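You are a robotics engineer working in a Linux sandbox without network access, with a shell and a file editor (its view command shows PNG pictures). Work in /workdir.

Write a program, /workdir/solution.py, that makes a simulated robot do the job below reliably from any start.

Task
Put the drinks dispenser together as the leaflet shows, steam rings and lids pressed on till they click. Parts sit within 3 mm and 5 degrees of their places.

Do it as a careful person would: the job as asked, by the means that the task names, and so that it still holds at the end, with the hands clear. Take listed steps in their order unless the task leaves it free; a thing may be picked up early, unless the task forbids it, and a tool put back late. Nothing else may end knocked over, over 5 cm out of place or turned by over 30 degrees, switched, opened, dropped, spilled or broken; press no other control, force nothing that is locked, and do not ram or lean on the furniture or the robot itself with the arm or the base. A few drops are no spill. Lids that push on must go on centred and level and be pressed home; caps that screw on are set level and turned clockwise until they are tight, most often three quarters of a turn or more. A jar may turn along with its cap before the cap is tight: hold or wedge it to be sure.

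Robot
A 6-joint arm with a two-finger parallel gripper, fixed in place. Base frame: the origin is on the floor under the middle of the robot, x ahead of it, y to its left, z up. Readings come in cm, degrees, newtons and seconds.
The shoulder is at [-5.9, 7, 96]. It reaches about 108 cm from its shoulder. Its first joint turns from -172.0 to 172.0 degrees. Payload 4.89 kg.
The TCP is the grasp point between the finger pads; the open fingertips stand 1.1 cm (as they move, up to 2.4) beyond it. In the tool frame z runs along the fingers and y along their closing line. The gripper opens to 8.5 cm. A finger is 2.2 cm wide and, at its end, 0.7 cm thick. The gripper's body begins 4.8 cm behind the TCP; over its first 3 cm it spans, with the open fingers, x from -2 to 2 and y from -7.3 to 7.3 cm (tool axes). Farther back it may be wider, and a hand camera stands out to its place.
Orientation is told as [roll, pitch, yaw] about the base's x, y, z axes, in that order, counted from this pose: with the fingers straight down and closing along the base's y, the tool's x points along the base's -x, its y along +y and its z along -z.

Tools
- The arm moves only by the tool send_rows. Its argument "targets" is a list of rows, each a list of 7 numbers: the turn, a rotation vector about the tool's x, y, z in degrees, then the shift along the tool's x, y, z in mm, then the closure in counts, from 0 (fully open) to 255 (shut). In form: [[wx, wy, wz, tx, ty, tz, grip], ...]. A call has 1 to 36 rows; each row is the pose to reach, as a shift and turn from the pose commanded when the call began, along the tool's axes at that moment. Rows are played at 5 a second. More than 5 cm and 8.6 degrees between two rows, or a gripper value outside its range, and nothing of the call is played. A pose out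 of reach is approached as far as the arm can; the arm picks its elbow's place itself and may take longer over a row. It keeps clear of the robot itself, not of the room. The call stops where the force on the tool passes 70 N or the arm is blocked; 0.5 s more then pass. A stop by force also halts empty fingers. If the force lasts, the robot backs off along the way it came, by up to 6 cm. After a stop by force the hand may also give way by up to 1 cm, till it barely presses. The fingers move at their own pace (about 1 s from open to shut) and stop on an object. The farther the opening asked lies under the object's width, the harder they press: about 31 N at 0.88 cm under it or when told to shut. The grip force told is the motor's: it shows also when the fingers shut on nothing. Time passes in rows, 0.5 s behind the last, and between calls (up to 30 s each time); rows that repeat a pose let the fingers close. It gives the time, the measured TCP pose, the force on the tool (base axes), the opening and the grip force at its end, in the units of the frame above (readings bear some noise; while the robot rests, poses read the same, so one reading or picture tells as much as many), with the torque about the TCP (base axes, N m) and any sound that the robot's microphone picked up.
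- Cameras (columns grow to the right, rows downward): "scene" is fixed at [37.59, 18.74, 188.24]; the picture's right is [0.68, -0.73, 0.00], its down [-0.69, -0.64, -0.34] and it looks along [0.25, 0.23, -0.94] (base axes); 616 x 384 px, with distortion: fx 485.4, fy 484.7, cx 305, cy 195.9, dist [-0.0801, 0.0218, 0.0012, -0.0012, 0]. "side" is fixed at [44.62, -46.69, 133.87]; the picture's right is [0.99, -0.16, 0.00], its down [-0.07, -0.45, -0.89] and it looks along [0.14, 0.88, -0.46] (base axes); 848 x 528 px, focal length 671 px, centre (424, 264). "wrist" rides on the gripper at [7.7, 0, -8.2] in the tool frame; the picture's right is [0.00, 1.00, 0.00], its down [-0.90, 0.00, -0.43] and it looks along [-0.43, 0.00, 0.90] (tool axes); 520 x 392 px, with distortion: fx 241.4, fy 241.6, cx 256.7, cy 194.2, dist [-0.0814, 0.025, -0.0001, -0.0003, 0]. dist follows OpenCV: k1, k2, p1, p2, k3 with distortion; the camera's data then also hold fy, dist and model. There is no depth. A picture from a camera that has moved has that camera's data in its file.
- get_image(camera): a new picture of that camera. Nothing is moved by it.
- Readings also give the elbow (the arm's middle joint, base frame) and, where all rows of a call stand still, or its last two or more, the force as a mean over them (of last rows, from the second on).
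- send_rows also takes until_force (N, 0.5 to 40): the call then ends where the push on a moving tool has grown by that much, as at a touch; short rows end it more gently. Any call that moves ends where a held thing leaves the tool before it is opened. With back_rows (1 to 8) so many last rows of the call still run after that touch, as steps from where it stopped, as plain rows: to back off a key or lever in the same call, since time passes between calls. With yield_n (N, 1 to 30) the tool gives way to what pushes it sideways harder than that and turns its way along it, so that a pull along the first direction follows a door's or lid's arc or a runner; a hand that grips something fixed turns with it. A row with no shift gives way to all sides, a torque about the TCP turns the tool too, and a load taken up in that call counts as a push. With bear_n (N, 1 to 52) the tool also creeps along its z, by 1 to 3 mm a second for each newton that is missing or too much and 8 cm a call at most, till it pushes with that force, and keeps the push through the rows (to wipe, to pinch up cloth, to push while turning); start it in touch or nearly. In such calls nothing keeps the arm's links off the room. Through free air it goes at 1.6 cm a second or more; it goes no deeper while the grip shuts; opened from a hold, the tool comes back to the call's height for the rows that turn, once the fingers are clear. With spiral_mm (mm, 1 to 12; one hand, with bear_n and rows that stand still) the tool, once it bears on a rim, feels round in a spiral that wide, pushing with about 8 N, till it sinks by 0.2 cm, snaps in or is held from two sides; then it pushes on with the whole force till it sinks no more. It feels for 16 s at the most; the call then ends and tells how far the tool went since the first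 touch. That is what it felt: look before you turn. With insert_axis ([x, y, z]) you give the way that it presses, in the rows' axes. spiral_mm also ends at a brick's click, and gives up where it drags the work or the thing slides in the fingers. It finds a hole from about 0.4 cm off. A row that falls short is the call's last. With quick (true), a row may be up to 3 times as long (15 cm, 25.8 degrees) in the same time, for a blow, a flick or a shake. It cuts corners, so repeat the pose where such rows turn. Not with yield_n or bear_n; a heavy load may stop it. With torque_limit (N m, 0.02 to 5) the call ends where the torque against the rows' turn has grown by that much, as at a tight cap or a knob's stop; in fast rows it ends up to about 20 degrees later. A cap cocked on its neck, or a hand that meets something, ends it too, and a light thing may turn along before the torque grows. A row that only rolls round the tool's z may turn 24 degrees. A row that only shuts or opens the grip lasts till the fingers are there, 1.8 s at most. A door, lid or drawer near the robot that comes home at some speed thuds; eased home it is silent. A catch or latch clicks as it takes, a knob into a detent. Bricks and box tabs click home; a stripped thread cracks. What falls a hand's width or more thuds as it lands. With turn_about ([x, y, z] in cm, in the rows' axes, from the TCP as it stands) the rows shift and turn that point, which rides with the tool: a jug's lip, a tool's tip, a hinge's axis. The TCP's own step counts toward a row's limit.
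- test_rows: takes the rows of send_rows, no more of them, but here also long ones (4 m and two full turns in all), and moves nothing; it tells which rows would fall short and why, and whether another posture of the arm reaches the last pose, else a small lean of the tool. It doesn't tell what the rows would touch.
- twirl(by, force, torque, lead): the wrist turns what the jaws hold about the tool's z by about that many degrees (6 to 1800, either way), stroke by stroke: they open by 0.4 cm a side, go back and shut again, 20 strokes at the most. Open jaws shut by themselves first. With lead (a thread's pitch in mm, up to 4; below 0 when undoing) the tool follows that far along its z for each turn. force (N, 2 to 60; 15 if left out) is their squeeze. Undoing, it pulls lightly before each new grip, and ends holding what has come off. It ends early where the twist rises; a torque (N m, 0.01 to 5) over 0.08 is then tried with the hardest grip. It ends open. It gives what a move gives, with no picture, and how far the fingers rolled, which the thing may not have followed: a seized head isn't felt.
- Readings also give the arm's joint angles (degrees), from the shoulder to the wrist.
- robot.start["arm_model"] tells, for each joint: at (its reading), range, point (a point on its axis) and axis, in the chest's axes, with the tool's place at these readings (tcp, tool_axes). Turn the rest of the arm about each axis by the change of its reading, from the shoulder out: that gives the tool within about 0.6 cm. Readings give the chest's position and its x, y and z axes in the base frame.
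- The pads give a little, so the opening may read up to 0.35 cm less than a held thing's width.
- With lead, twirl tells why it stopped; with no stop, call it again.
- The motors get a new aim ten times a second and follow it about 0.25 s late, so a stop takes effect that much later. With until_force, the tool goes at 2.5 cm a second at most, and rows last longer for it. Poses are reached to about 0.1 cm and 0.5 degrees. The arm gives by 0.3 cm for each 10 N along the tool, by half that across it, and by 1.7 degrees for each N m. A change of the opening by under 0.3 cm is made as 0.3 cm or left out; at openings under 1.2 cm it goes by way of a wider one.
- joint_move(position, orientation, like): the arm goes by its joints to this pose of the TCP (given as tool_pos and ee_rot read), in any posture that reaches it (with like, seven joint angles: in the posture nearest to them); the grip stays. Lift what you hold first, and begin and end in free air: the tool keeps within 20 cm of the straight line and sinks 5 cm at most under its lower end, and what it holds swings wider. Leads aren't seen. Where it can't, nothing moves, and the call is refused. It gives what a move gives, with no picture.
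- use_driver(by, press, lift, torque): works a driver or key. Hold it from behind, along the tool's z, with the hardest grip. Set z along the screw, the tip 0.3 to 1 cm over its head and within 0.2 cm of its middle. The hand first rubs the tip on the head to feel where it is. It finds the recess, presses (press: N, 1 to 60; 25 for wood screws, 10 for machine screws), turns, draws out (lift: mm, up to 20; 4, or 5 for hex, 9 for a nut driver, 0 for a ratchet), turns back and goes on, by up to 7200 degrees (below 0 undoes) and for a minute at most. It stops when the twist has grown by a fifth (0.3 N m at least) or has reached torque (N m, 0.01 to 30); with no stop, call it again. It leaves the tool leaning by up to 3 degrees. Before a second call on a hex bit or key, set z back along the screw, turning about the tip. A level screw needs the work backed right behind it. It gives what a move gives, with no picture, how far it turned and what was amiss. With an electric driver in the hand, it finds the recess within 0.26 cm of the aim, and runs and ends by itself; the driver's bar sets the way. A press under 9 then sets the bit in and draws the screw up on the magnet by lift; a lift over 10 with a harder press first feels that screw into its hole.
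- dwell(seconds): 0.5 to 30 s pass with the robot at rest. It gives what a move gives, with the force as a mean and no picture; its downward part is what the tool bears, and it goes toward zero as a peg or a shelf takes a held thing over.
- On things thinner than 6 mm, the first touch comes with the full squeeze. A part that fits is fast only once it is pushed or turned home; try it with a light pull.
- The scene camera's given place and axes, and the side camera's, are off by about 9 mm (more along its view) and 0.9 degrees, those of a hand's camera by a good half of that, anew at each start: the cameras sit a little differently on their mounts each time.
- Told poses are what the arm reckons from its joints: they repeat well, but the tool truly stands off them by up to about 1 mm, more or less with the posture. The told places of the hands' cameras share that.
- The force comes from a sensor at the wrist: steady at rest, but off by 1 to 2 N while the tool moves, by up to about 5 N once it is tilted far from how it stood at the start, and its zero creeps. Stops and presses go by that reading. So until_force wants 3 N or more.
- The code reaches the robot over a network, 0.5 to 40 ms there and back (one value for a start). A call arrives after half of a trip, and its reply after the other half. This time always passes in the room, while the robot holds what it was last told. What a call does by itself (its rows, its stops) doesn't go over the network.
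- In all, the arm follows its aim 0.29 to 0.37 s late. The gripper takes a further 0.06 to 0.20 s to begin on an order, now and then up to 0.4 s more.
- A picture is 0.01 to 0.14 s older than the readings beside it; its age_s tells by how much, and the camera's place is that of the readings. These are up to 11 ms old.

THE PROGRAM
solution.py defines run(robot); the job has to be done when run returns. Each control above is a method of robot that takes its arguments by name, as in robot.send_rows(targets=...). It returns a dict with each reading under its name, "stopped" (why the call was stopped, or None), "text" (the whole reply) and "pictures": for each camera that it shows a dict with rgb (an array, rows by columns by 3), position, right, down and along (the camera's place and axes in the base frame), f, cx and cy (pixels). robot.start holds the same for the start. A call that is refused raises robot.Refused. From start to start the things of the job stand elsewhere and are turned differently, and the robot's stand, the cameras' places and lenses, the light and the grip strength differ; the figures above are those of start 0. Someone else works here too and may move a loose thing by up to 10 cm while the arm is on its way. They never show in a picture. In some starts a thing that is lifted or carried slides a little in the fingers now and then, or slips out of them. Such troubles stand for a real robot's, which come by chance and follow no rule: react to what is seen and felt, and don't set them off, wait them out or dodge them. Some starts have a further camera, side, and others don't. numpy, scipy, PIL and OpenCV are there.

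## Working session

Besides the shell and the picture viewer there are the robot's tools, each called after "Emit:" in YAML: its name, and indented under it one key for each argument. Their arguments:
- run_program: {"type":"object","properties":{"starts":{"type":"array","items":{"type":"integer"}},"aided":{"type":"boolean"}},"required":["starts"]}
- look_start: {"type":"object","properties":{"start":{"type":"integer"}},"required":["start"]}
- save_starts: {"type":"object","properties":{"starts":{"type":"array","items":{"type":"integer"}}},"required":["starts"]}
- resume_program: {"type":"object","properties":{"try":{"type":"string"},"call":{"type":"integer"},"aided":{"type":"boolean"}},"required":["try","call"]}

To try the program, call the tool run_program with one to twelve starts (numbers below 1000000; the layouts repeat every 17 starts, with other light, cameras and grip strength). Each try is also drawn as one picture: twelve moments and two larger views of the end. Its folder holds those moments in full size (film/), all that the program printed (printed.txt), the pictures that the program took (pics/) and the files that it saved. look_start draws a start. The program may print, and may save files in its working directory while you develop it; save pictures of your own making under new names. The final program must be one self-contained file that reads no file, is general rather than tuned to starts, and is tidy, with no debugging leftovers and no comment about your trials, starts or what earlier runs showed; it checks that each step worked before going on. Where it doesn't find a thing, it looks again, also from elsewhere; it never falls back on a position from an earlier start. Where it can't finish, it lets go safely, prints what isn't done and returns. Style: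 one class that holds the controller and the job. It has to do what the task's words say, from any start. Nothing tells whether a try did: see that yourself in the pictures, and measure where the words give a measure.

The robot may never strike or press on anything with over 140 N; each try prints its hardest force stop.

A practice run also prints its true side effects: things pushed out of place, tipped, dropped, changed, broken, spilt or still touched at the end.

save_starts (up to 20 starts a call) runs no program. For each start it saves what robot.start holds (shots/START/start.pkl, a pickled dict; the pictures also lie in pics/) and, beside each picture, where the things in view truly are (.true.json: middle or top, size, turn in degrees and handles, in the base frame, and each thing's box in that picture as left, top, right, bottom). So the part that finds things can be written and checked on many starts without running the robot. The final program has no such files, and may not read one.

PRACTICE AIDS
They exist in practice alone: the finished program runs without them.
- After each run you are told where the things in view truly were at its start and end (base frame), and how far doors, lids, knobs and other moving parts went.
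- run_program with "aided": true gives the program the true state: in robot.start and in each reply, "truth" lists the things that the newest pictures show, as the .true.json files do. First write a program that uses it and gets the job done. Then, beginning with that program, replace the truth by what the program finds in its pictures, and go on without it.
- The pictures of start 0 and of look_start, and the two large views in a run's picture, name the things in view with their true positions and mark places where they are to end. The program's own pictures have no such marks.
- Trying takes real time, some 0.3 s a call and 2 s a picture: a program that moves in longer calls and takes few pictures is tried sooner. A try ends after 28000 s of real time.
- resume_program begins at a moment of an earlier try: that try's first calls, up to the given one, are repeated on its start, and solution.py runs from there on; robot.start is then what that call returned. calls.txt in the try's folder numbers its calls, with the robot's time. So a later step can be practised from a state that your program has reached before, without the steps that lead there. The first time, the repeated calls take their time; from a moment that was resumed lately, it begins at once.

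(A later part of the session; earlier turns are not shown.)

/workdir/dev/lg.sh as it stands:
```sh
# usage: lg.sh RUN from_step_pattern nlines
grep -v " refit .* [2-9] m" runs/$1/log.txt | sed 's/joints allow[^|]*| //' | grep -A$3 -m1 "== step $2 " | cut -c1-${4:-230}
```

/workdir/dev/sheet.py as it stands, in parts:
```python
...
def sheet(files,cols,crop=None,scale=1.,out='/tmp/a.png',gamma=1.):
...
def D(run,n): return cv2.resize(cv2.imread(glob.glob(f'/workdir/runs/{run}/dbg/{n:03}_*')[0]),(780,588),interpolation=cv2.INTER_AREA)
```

View /tmp/a.png

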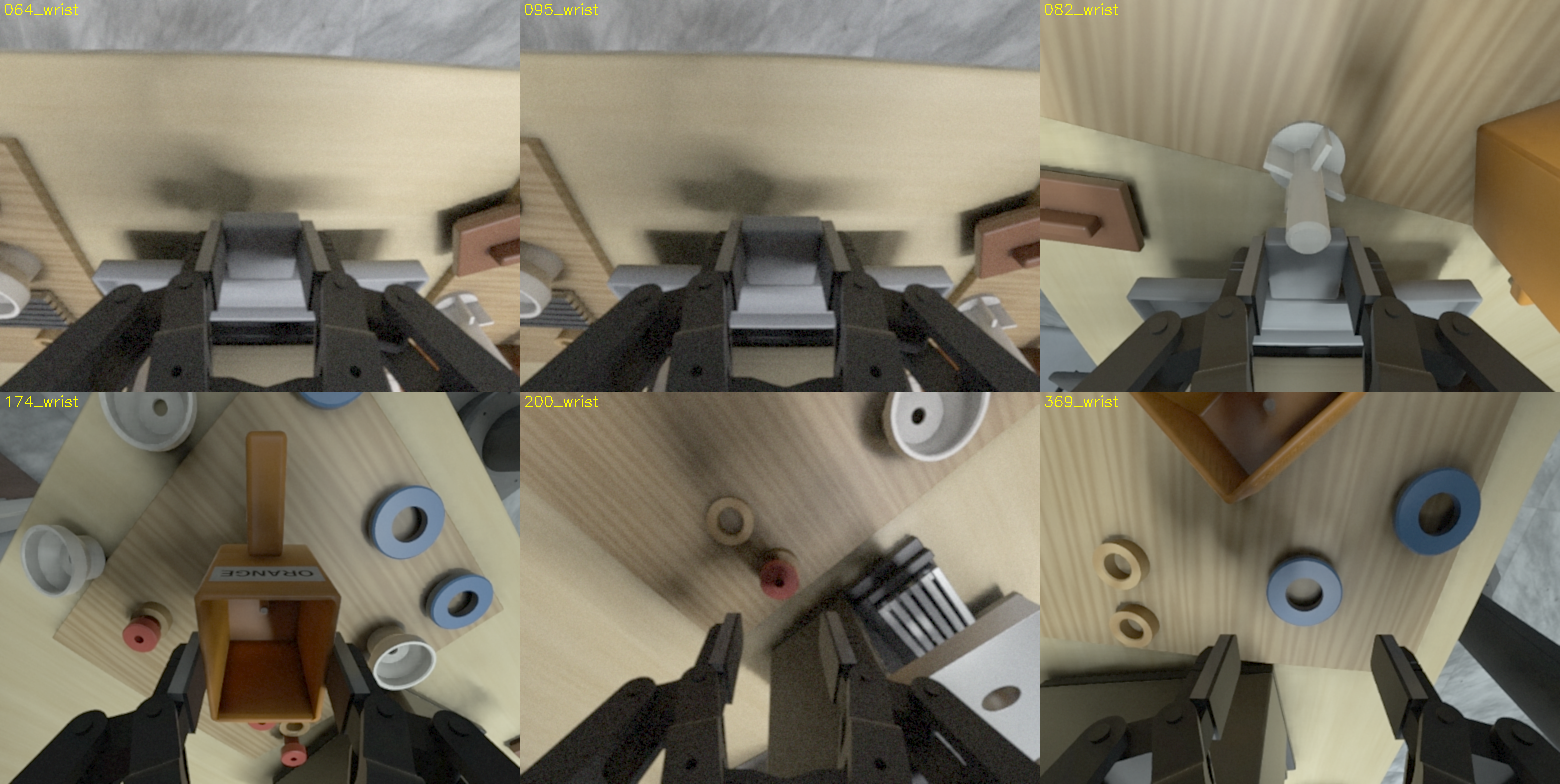

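```bash
cd /workdir && for s in 1 2 5; do echo "--- $s"; grep -v " refit .* [2-9] m" runs/022_start$s/log.txt | grep -v steady | grep -B6 -A6 "bear_n': 8" | cut -c1-250; done; grep "hold canister" runs/022_start*/log.txt | cut -c10-140
```

```text
--- 1
 515.1 c257  width 2.68
 524.2 c261  body 1 [ 0.07 -0.06  0.01 -0.11] m0.63 e8.8
 524.2 c261  hold nozzle m0.31 w2.68 [ 0.01 -0.   -0.  ] [-0.    0.    0.01] true[ 0.01  0.01 -0.22] #25
 524.2 c261  seat [0. 0. 0.]
 527.3 c264    > {'until_force': 5} stopped in row 7: touch [-2.4 -2.1 -2.1]
 529.1 c264  feel short 1.51 [-0.03 -0.02 -1.51]
 529.1 c265    > {'bear_n': 8} mean force: [-2.41, -3.18, 4.53] | the tool went since the first touch: [-0.06, -0.01, -0.04] [-6.  -5.6  4.3]
 547.8 c266    > {'bear_n': 1} mean force: [-5.7, -4.04, 2.43] [-5.5 -3.8  2. ]
 550.5 c267  feel short 0.25 [0.04 0.   0.25]
 550.5 c267  lead_in True tool-way [ 0.1  -0.05 -0.35]
 553.8 c270  body 1 [-0.01 -0.1   0.   -0.23] m0.57 e7.1
 553.8 c270  refit nozzle v1 m0.72 e4.1 tilt2 [-0.04 -0.08 -0.01] true[-0.03 -0.04 -0.09] #26
 553.8 c270  home? True [   0.01    0.07   -0.01   -1.8     0.19 -119.78]
--- 2
 790.8 c404  width 7.2
 799.3 c408  body 1 [ 0.03  0.03  0.01 -0.07] m0.49 e2.6
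 799.3 c408  hold canister m0.57 w7.2 [-0.06  0.02  0.14] [ 0.05 -0.32  0.02] true[-0.11 -0.13  0.19] #51
 799.3 c408  seat [0. 0. 0.]
 802.7 c411    > {'until_force': 5} stopped in row 8: touch [ 1.3  0.6 -1.6]
 804.7 c411  feel short 0.66 [-0.04 -0.06 -0.66]
 804.7 c412    > {'bear_n': 8} mean force: [1.67, -0.03, 6.24] | the tool went since the first touch: [0.13, 0.2, 0.05] [ -1.8 -13.3   8.3]
 822.5 c413    > {'bear_n': 1} mean force: [0.38, -10.55, 1.65] [ 1.6 -9.2 -1.1]
 825.1 c414  lead_in True tool-way [ 0.25  0.05 -0.04]
 829.6 c417  body 1 [-0.01  0.01  0.01  0.02] m0.56 e3.5
 829.6 c417  refit canister v1 m0.60 e5.1 tilt0 [-0.02  0.1  -0.01] true[0.05 0.   0.09] #52
 829.6 c417  home? True [ 0.08  0.06 -0.01  0.06 -0.15 -0.1 ]
 829.6 c417 == step 14 stirrer real1104
--- 5
 608.8 c302  width 7.25
 619.8 c307  body 1 [ 0.03 -0.02  0.01 -0.06] m0.33 e1.5
 619.8 c307  hold canister m0.14 w7.25 [0. 0. 0.] [0. 0. 0.] true[ 0.13 -0.09  0.1 ] #40
 619.8 c307  seat [0. 0. 0.]
 623.0 c310    > {'until_force': 5} stopped in row 6: touch [-0.3  0.7  1.1]
 624.7 c310  feel short 0.94 [-0.03 -0.02 -0.94]
 624.7 c311    > {'bear_n': 8} mean force: [0.92, 2.56, 6.92] | the tool went since the first touch: [-0.26, 0.07, -0.38] [1.6 6.3 7.4]
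 642.0 c312    > {'bear_n': 1} mean force: [2.81, 4.85, 2.52] [ 3.3  4.5 -0.2]
 643.2 c313    > {'until_force': 5} stopped in row 4: touch [3.1 4.4 0.3]
 644.4 c313  feel short 0.55 [ 0.   -0.02 -0.55]
 644.4 c313  lead_in False tool-way [0.18 0.09 0.45]
 648.1 c317  body 1 [ 0.07  0.02  0.   -0.13] m0.28 e0.5
 648.1 c317  hold canister m0.10 w7.2 [0. 0. 0.] [0. 0. 0.] true[ 0.35 -0.31  0.11] #41
 648.1 c317  seat [0. 0. 0.]
 651.3 c320    > {'until_force': 5} stopped in row 8: touch [0.7 0.5 0.9]
 653.5 c320  feel short 0.58 [-0.05 -0.04 -0.58]
 653.5 c321    > {'bear_n': 8} mean force: [1.36, 3.55, 7.15] | the tool went since the first touch: [-0.32, -0.15, -0.15] [4.2 4.9 7.7]
 670.7 c322    > {'bear_n': 1} mean force: [5.84, 4.35, 1.43] [ 6.3  4.3 -0.4]
 672.0 c323    > {'until_force': 5} stopped in row 3: touch [4.6 5.3 0.2]
 673.1 c323  feel short 0.43 [-0.03 -0.01 -0.43]
 673.1 c323  lead_in False tool-way [0.14 0.24 0.33]
 675.8 c325  feel short 0.18 [ 0.13  0.13 -0.02]
 676.8 c327  body 1 [ 0.06 -0.    0.   -0.16] m0.35 e1.8
start0/log.txt: 616.4 c321  hold canister m0.42 w5.41 [-0.02  0.01  0.01] [-0.   -0.06  0.07] true[ 0.   -0.07 -0.  ] #43
start0/log.txt: 644.6 c337  hold canister m0.61 w5.41 [0.03 0.01 0.02] [-0.01  0.02  0.1 ] true[-0.08 -0.02 -0.04] #46
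start0/log.txt: 674.5 c353  hold canister m0.53 w5.41 [ 0.03  0.05 -0.  ] [ 0.   -0.08 -0.  ] true[-0.07 -0.04  0.01] #49
start1/log.txt: 787.6 c400  hold canister m0.61 w5.41 [ 0.02  0.03 -0.  ] [ 0.   -0.07  0.06] true[ 0.04 -0.1  -0.09] #46
start1/log.txt: 814.3 c415  hold canister m0.48 w5.41 [-0.01  0.04 -0.01] [ 0.   -0.09  0.01] true[ 0.02 -0.11 -0.12] #49
start1/log.txt: 845.8 c432  hold canister m0.57 w5.41 [-0.02  0.04 -0.01] [-0.   -0.01  0.08] true[-0.03 -0.14 -0.06] #52
start2/log.txt: 693.8 c355  hold canister m0.26 w5.4 [0. 0. 0.] [0. 0. 0.] true[ 0.09 -0.04  0.03] #43
start2/log.txt: 726.8 c372  hold canister m0.50 w5.4 [-0.07  0.    0.01] [ 0.01 -0.01 -0.02] true[ 0.01 -0.01  0.03] #46
start2/log.txt: 763.7 c389  hold canister m0.47 w5.4 [0.02 0.02 0.01] [ 0.02 -0.01  0.  ] true[-0.01 -0.07  0.06] #49
start2/log.txt: 799.3 c408  hold canister m0.57 w7.2 [-0.06  0.02  0.14] [ 0.05 -0.32  0.02] true[-0.11 -0.13  0.19] #51
start5/log.txt: 619.8 c307  hold canister m0.14 w7.25 [0. 0. 0.] [0. 0. 0.] true[ 0.13 -0.09  0.1 ] #40
start5/log.txt: 648.1 c317  hold canister m0.10 w7.2 [0. 0. 0.] [0. 0. 0.] true[ 0.35 -0.31  0.11] #41
start5/log.txt: 676.8 c327  hold canister m0.31 w7.2 [ 0.45 -0.01 -0.07] [-0.03  8.93 -0.05] true[0.09 0.01 0.11] #42
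start5/log.txt: 730.6 c358  hold canister m0.48 w7.2 [-0.16 -0.01  0.14] [-0.01  0.18  0.06] true[ 0.09 -0.06  0.13] #49
start5/log.txt: 766.4 c377  hold canister m0.49 w7.2 [-0.06  0.    0.01] [-0.03  0.06  0.04] true[0.07 0.01 0.14] #52
start7/log.txt: 632.1 c317  hold canister m0.09 w7.22 [0. 0. 0.] [0. 0. 0.] true[-0.05  0.08  0.08] #40
start7/log.txt: 663.6 c334  hold canister m0.61 w5.4 [ 0.  0. -0.] [ 0.   -0.06 -0.07] true[-0.01 -0.04  0.06] #43
start7/log.txt: 695.0 c351  hold canister m0.69 w5.4 [-0.06 -0.03  0.01] [ 0.   -0.07 -0.07] true[-0.06 -0.01  0.07] #46
```

```bash
cd /workdir/dev && python - <<'E'
from sheet import *
sheet([D(r,n)[80:560,150:630] for r,n in (('022_start5',40),('022_start5',41),('022_start5',42),('022_start7',40),('022_start2',51),('022_start1',25),('022_start5',49),('022_start2',43))],4)
E
cd ..; grep -v " refit .* [2-9] m" runs/022_start5/log.txt | grep -v steady | grep -A22 "c327  hold" | cut -c1-200;  grep -v " refit .* [2-9] m" runs/022_start1/log.txt | grep -v steady | grep -B8 "c257  width" | cut -c1-200
```

```text
 676.8 c327  hold canister m0.31 w7.2 [ 0.45 -0.01 -0.07] [-0.03  8.93 -0.05] true[0.09 0.01 0.11] #42
 676.8 c327  seat [0. 0. 0.]
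 683.2 c330  lead_in True tool-way [ 0.02  0.02 -0.04]
 686.7 c333  body 1 [ 0.06  0.    0.   -0.13] m0.43 e4.1
 686.7 c333  refit canister v1 m0.45 e3.1 tilt0 [-0.03 -0.02 -0.05] true[ 0.03 -0.04  0.11] #43
 686.7 c333  home? True [-0.05  0.02 -0.04  0.11 -0.1   0.14]
 686.7 c333 == step 12 canister real1005
 693.5 c338  refit canister v2 m0.11 e-2.8 tilt170 [-0.    0.01 -0.46]  #45
 707.6 c346  refit canister v6 m0.09 e-6.4 tilt167 [ 0.06  0.3  -0.  ]  #47
 707.6 c346  located canister m0.65 [38.64 64.53 78.24] tilt0 true[ 0.06 -0.03  0.06]
 707.6 c346 grasp canister brown final=True cost0.3 w7.2 lean0 phi0 st65
 713.1 c350  refit canister v1 m0.51 e4.4 flat [ 0.01 -0.02 -0.  ] true[ 0.05 -0.01  0.06] #48
 719.3 c353  width 7.2
 730.6 c358  body 1 [-0.05  0.03  0.    0.06] m0.37 e1.4
 730.6 c358  hold canister m0.48 w7.2 [-0.16 -0.01  0.14] [-0.01  0.18  0.06] true[ 0.09 -0.06  0.13] #49
 730.6 c358  seat [0. 0. 0.]
 736.2 c361  lead_in True tool-way [ 0.03  0.01 -0.06]
 739.7 c364  body 1 [-0.06  0.01  0.01 -0.03] m0.63 e5.7
 739.7 c364  refit canister v1 m0.56 e4.8 tilt0 [ 0.03 -0.04 -0.01] true[ 0.03 -0.04  0.07] #50
 739.7 c364  home? True [-0.01  0.01 -0.01  0.07  0.14  0.31]
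 739.7 c364 == step 13 canister real1066
 739.7 c364 grasp canister green final=True cost0.3 w7.2 lean0 phi0 st68
 749.2 c369  refit canister v1 m0.58 e5.6 flat [-0.07 -0.05 -0.  ] true[0.07 0.04 0.06] #51
 485.2 c241  hold nozzle m0.34 w2.73 [-0.04 -0.   -0.14] [-0.    6.28  0.  ] true[-0.07 -0.05 -0.21] #21
 487.6 c243    > {'until_force': 5} stopped in row 7: touch [-0.5  0.1  0.4]
 489.8 c243  feel short 0.34 [ 0.02 -0.02 -0.34]
 493.1 c245 == step 4 nozzle real679
 500.5 c250  refit nozzle v2 m0.46 e3.3 flat [-0.16  0.    0.  ] true[ 0.06 -0.04 -0.06] #23
 500.5 c250  located nozzle m0.47 [10.5  85.49 75.33] tilt75 true[ 0.1  -0.09 -0.13]
 500.5 c250 grasp nozzle red final=True cost4.8 w2.8 lean15 phi60 st74
 508.3 c254  refit nozzle v1 m0.49 e2.6 tilt74 [ 0.02 -0.05  0.01] true[ 0.08 -0.04 -0.14] #24
 515.1 c257  width 2.68
```

View /tmp/a.png

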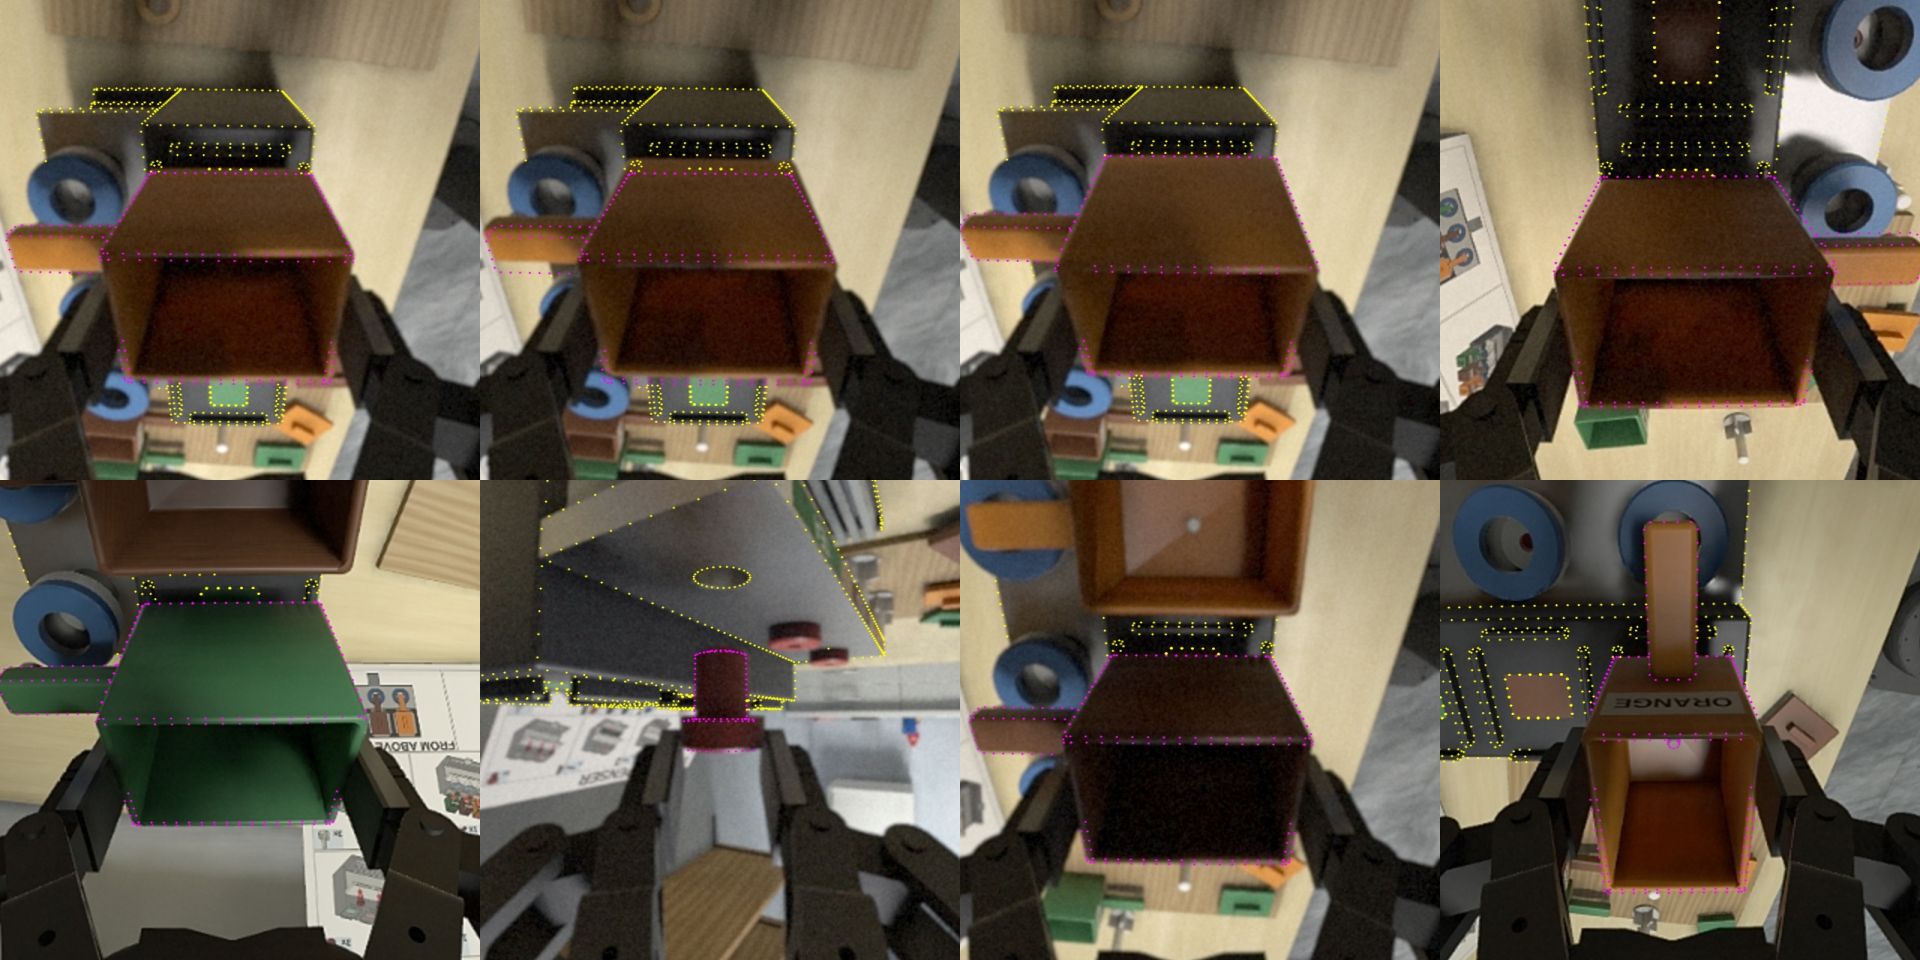

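```bash
cd /workdir && sh dev/lg.sh 022_start1 17 75 200 | grep -v "steady\|seat \["; sh dev/lg.sh 022_start7 19 45 200 | grep -v "steady\|seat \["; tail -22 runs/022_start7/log.txt | cut -c1-130
```

```text
 966.7 c491 == step 17 lid real1278
 966.7 c491 grasp lid orange final=True cost0.7 w1.0 lean10 phi10 st56
 974.1 c495  refit lid v1 m0.61 e4.1 flat [0.02 0.04 0.  ]  #63
 980.3 c498  width 0.99
 987.7 c502  body 1 [ 0.    0.02 -0.01 -0.07] m0.43 e2.9
 987.7 c502  hold lid m0.56 w0.99 [-0.05  0.02 -0.  ] [-0.01  0.    0.04]  #64
 993.1 c505  feel short 0.22 [-0.02  0.01 -0.22]
 993.1 c505  lead_in True tool-way [0.02 0.   0.12]
 993.1 c506    > {} mean force: [-0.74, -0.41, 2.38] | heard: snap [-0.3 -0.3  1.7]
 996.4 c508  body 1 [ 0.    0.03 -0.01 -0.08] m0.47 e3.7
 996.4 c508  refit lid v1 m0.71 e5.1 tilt0 [-0.06  0.04  0.02]  #65
 996.4 c508  home? True [  -0.07   -0.05    0.03   -0.25    0.43 -179.76]
 996.4 c508  press True
 996.4 c508 == step 18 lid real1318
 996.4 c508 grasp lid brown final=True cost0.7 w1.0 lean10 phi10 st54
1002.9 c512  refit lid v1 m0.56 e3.5 flat [ 0.01 -0.01  0.  ]  #66
1009.1 c515  width 0.99
1011.0 c517    > {} heard: thud | stopped in row 9: the held thing left the tool [0.3 0.8 0.9]
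1013.5 c517 !! the part slipped out
1023.7 c522  body 2 [ 0.01 -0.04  0.03 -0.02] m0.59 e7.9
1023.7 c522 == step 18 lid real1345
1030.2 c526  refit lid v2 m0.11 e-2.8 tilt1 [ 0.01  0.01 -0.1 ]  #68
1042.7 c534  refit lid v6 m0.11 e-4.7 tilt4 [ 0.07  0.06 -0.06]  #70
1042.7 c534  located lid m0.65 [30.46 53.72 75.35] tilt0 
1042.7 c534 grasp lid brown final=True cost1.0 w1.0 lean10 phi10 st48
1051.6 c537  refit lid v1 m0.38 e1.5 flat [ 0.04 -0.01  0.  ]  #71
1057.7 c540  width 0.99
1066.4 c544  body 1 [-0.01  0.02  0.02  0.05] m0.58 e4.4
1066.4 c544  hold lid m0.72 w0.99 [0.06 0.02 0.29] [-0.01 -2.68  0.08]  #72
1071.7 c547  feel short 0.23 [ 0.02  0.06 -0.22]
1071.7 c547  lead_in True tool-way [ 0.03 -0.06  0.12]
1071.7 c548    > {} mean force: [-0.54, -0.28, 1.96] | heard: snap [-0.7  0.   1.1]
1075.2 c550  body 1 [-0.   -0.02  0.01  0.01] m0.66 e5.5
1075.2 c550  refit lid v1 m0.67 e4.7 tilt0 [0.05 0.1  0.01]  #73
1075.2 c550  home? True [  -0.03    0.13    0.     -0.22    0.43 -179.74]
1075.2 c550  press True
1075.2 c550 == step 19 lid real1401
1075.2 c550 grasp lid green final=True cost0.7 w1.0 lean10 phi10 st64
1082.3 c554  refit lid v1 m0.54 e3.3 flat [0.1  0.15 0.  ]  #74
1088.5 c557  width 0.99
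1097.8 c561  body 1 [-0.01 -0.01  0.02  0.14] m0.57 e4.3
1097.8 c561  hold lid m0.63 w0.99 [-0.06  0.01 -0.  ] [-0.    0.02  0.01]  #75
1102.9 c564  lead_in True tool-way [0.07 0.03 0.02]
1106.2 c567  body 1 [ 0.   -0.02  0.01 -0.03] m0.65 e5.3
1106.2 c567  refit lid v1 m0.70 e5.0 tilt0 [-0.   -0.04  0.01]  #76
1106.2 c567  home? True [  0.03  -0.     0.    -0.26   0.33 179.8 ]
1112.4 c572    > {'until_force': 28} heard: snap | stopped in row 19: touch [-2.2  0.9  3.1]
1116.6 c572  feel short 2.16 [ 0.04 -0.06 -2.16]
1119.5 c574  press True
1132.4 c583  body 4 [ 0.05 -0.    0.   -0.12] m0.66 e10.7
1132.4 c583  refit pan v4 m0.59 e6.0 tilt2 [0.13 0.12 0.1 ] true[ 0.05 -0.13 -0.18] 
1132.4 c583  refit grid v4 m0.63 e12.3 tilt1 [ 0.12 -0.03 -0.17] true[ 0.04 -0.05 -0.13] 
1132.4 c583  refit nozzle v4 m0.13 e-0.5 tilt1 [0.02 0.06 0.01] true[-0.05 -0.05 -0.17] 
1132.4 c583  refit nozzle v4 m0.00 e-0.0 tilt0 [0. 0. 0.] true[-0.04 -0.12 -0.16] 
1132.4 c583  refit nozzle v4 m0.13 e-0.3 tilt2 [0.05 0.06 0.  ] true[-0.06 -0.15 -0.15] 
1132.4 c583  refit funnel v4 m0.58 e5.9 tilt0 [-0.1   0.03 -0.07] true[ 0.08 -0.06 -0.09] 
1132.4 c583  refit funnel v4 m0.57 e5.4 tilt1 [-0.01 -0.12 -0.05] true[ 0.06 -0.04 -0.09] 
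1132.4 c583  refit funnel v4 m0.67 e7.6 tilt0 [-0.    0.01 -0.04] true[-0.04 -0.08 -0.12] 
1132.4 c583  refit ring v4 m0.71 e9.1 tilt1 [-0.09 -0.05 -0.1 ] true[ 0.08 -0.05 -0.05] 
1132.4 c583  refit ring v4 m0.66 e8.2 tilt1 [ 0.1  -0.08 -0.1 ]  
1132.4 c583  refit ring v4 m0.72 e9.2 tilt1 [ 0.05 -0.04 -0.12]  
1132.4 c583  refit canister v4 m0.46 e5.5 tilt1 [-0.    0.06 -0.04] true[ 0.03 -0.17 -0.1 ] 
1132.4 c583  refit canister v4 m0.51 e6.6 tilt1 [-0.03  0.02  0.02] true[ 0.03 -0.09 -0.16] 
1132.4 c583  refit canister v4 m0.58 e8.8 tilt0 [ 0.08 -0.   -0.02] true[ 0.02 -0.08 -0.13] 
1132.4 c583  refit stirrer v4 m0.00 e-0.0 tilt1 [0. 0. 0.] true[ 0.05 -0.02 -0.03] 
1132.4 c583  refit stirrer v4 m0.00 e-0.0 tilt0 [0. 0. 0.] true[ 0.02 -0.08 -0.03] 
1132.4 c583  refit stirrer v4 m0.00 e-0.0 tilt0 [0. 0. 0.] true[ 0.16 -0.11 -0.04] 
1132.4 c583  refit lid v4 m0.69 e11.6 tilt1 [-0.01  0.05  0.  ]  
1132.4 c583  refit lid v4 m0.70 e11.6 tilt1 [-0.05  0.    0.03]  
1132.4 c583  refit lid v4 m0.69 e11.3 tilt1 [ 0.02 -0.02 -0.05]  
1132.4 c583 look_over 20 20
 870.2 c441 == step 19 lid real1079
 870.2 c441 grasp lid green final=True cost0.7 w1.0 lean10 phi10 st64
 877.4 c445  refit lid v1 m0.62 e4.4 flat [-0.    0.04  0.  ]  #63
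 884.0 c448  width 1.0
 893.1 c452  body 1 [-0.01 -0.05  0.04  0.12] m0.57 e4.2
 893.1 c452  hold lid m0.69 w1.0 [-0.03 -0.01 -0.01] [ 0.    0.05 -0.01]  #64
 898.5 c455  feel short 0.18 [ 0.02  0.04 -0.17]
 898.5 c455  lead_in True tool-way [ 0.02 -0.04  0.07]
 898.5 c456    > {} mean force: [0.7, -0.84, 1.09] | heard: snap [ 0.5 -1.2 -0.5]
 902.1 c458  body 1 [-0.02  0.02  0.02 -0.03] m0.69 e5.8
 902.1 c458  refit lid v1 m0.73 e5.8 tilt0 [-0.05 -0.02  0.02]  #65
 902.1 c458  home? True [-0.   -0.06  0.01  0.48 -0.25  0.08]
 902.1 c458  press True
 916.0 c467  body 4 [ 0.04 -0.06  0.03 -0.08] m0.77 e13.5
 916.0 c467  refit pan v4 m0.74 e8.3 tilt0 [0.11 0.08 0.04] true[ 0.03 -0.06 -0.08] 
 916.0 c467  refit grid v4 m0.71 e14.8 tilt1 [ 0.09  0.   -0.1 ] true[ 0.06  0.03 -0.09] 
 916.0 c467  refit nozzle v4 m0.09 e-0.5 tilt1 [ 0.06 -0.01  0.  ] true[-0.04  0.06 -0.04] 
 916.0 c467  refit nozzle v4 m0.00 e-0.0 tilt0 [0. 0. 0.] true[ 0.21  0.01 -0.04] 
 916.0 c467  refit nozzle v4 m0.12 e-0.3 tilt0 [ 0.08  0.06 -0.  ] true[-0.09  0.03 -0.06] 
 916.0 c467  refit funnel v4 m0.57 e5.9 tilt0 [ 0.05  0.02 -0.06] true[0.   0.05 0.02] 
 916.0 c467  refit funnel v4 m0.56 e5.5 tilt0 [ 0.17 -0.15 -0.04] true[-0.03  0.05  0.01] 
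 916.0 c467  refit funnel v4 m0.63 e6.6 tilt0 [ 0.01 -0.05 -0.04] true[-0.    0.01  0.  ] 
 916.0 c467  refit ring v4 m0.75 e9.8 tilt0 [ 0.08 -0.05 -0.12] true[0.02 0.03 0.06] 
 916.0 c467  refit ring v4 m0.74 e9.5 tilt0 [ 0.01 -0.12 -0.1 ]  
 916.0 c467  refit ring v4 m0.76 e10.0 tilt0 [ 0.09 -0.13 -0.15]  
 916.0 c467  refit canister v4 m0.49 e6.3 tilt0 [0.05 0.05 0.  ] true[-0.02 -0.05 -0.01] 
 916.0 c467  refit canister v4 m0.57 e8.3 tilt1 [ 0.   -0.05  0.02] true[ 0.03  0.03 -0.06] 
 916.0 c467  refit canister v4 m0.63 e10.3 tilt0 [ 0.01  0.02 -0.  ] true[ 0.04  0.   -0.03] 
 916.0 c467  refit stirrer v4 m0.00 e-0.0 tilt1 [0. 0. 0.] true[ 0.09 -0.03  0.07] 
 916.0 c467  refit stirrer v4 m0.00 e-0.0 tilt0 [0. 0. 0.] true[ 0.12 -0.07  0.09] 
 916.0 c467  refit stirrer v4 m0.00 e-0.0 tilt0 [0. 0. 0.] true[ 0.04 -0.05  0.07] 
 916.0 c467  refit lid v4 m0.78 e13.7 tilt0 [ 0.01 -0.01 -0.  ]  
 916.0 c467  refit lid v4 m0.76 e13.1 tilt0 [-0.04 -0.03  0.02]  
 916.0 c467  refit lid v4 m0.78 e13.9 tilt1 [-0.03 -0.    0.03]  
 916.0 c467 look_over 20 20
 916.0 c467  body 4 [ 0.04 -0.06  0.03 -0.08] m0.77 e13.5
 916.0 c467  refit pan v4 m0.74 e8.3 tilt0 [0.11 0.08 0.04] true[ 0.03 -0.06 -0.08] 
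 916.0 c467  refit grid v4 m0.71 e14.8 tilt1 [ 0.09  0.   -0.1 ] true[ 0.06  0.03 -0.09] 
 916.0 c467  refit nozzle v4 m0.09 e-0.5 tilt1 [ 0.06 -0.01  0.  ] true[-0.04  0.06 -0.04] 
 916.0 c467  refit nozzle v4 m0.00 e-0.0 tilt0 [0. 0. 0.] true[ 0.21  0.01 -0.04] 
 916.0 c467  refit nozzle v4 m0.12 e-0.3 tilt0 [ 0.08  0.06 -0.  ] true[-0.09  0.03 -0.06] 
 916.0 c467  refit funnel v4 m0.57 e5.9 tilt0 [ 0.05  0.02 -0.06] true[0.   0.05 0.02] 
 916.0 c467  refit funnel v4 m0.56 e5.5 tilt0 [ 0.17 -0.15 -0.04] true[-0.03  0.05  0.01] 
 916.0 c467  refit funnel v4 m0.63 e6.6 tilt0 [ 0.01 -0.05 -0.04] true[-0.    0.01  0.  ] 
 916.0 c467  refit ring v4 m0.75 e9.8 tilt0 [ 0.08 -0.05 -0.12] true[0.02 0.03 0.06] 
 916.0 c467  refit ring v4 m0.74 e9.5 tilt0 [ 0.01 -0.12 -0.1 ]  
 916.0 c467  refit ring v4 m0.76 e10.0 tilt0 [ 0.09 -0.13 -0.15]  
 916.0 c467  refit canister v4 m0.49 e6.3 tilt0 [0.05 0.05 0.  ] true[-0.02 -0.05 -0.01] 
 916.0 c467  refit canister v4 m0.57 e8.3 tilt1 [ 0.   -0.05  0.02] true[ 0.03  0.03 -0.06] 
 916.0 c467  refit canister v4 m0.63 e10.3 tilt0 [ 0.01  0.02 -0.  ] true[ 0.04  0.   -0.03] 
 916.0 c467  refit stirrer v4 m0.00 e-0.0 tilt1 [0. 0. 0.] true[ 0.09 -0.03  0.07] 
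 916.0 c467  refit stirrer v4 m0.00 e-0.0 tilt0 [0. 0. 0.] true[ 0.12 -0.07  0.09] 
 916.0 c467  refit stirrer v4 m0.00 e-0.0 tilt0 [0. 0. 0.] true[ 0.04 -0.05  0.07] 
 916.0 c467  refit lid v4 m0.78 e13.7 tilt0 [ 0.01 -0.01 -0.  ]  
 916.0 c467  refit lid v4 m0.76 e13.1 tilt0 [-0.04 -0.03  0.02]  
 916.0 c467  refit lid v4 m0.78 e13.9 tilt1 [-0.03 -0.    0.03]  
 916.0 c467 look_over 20 20
```

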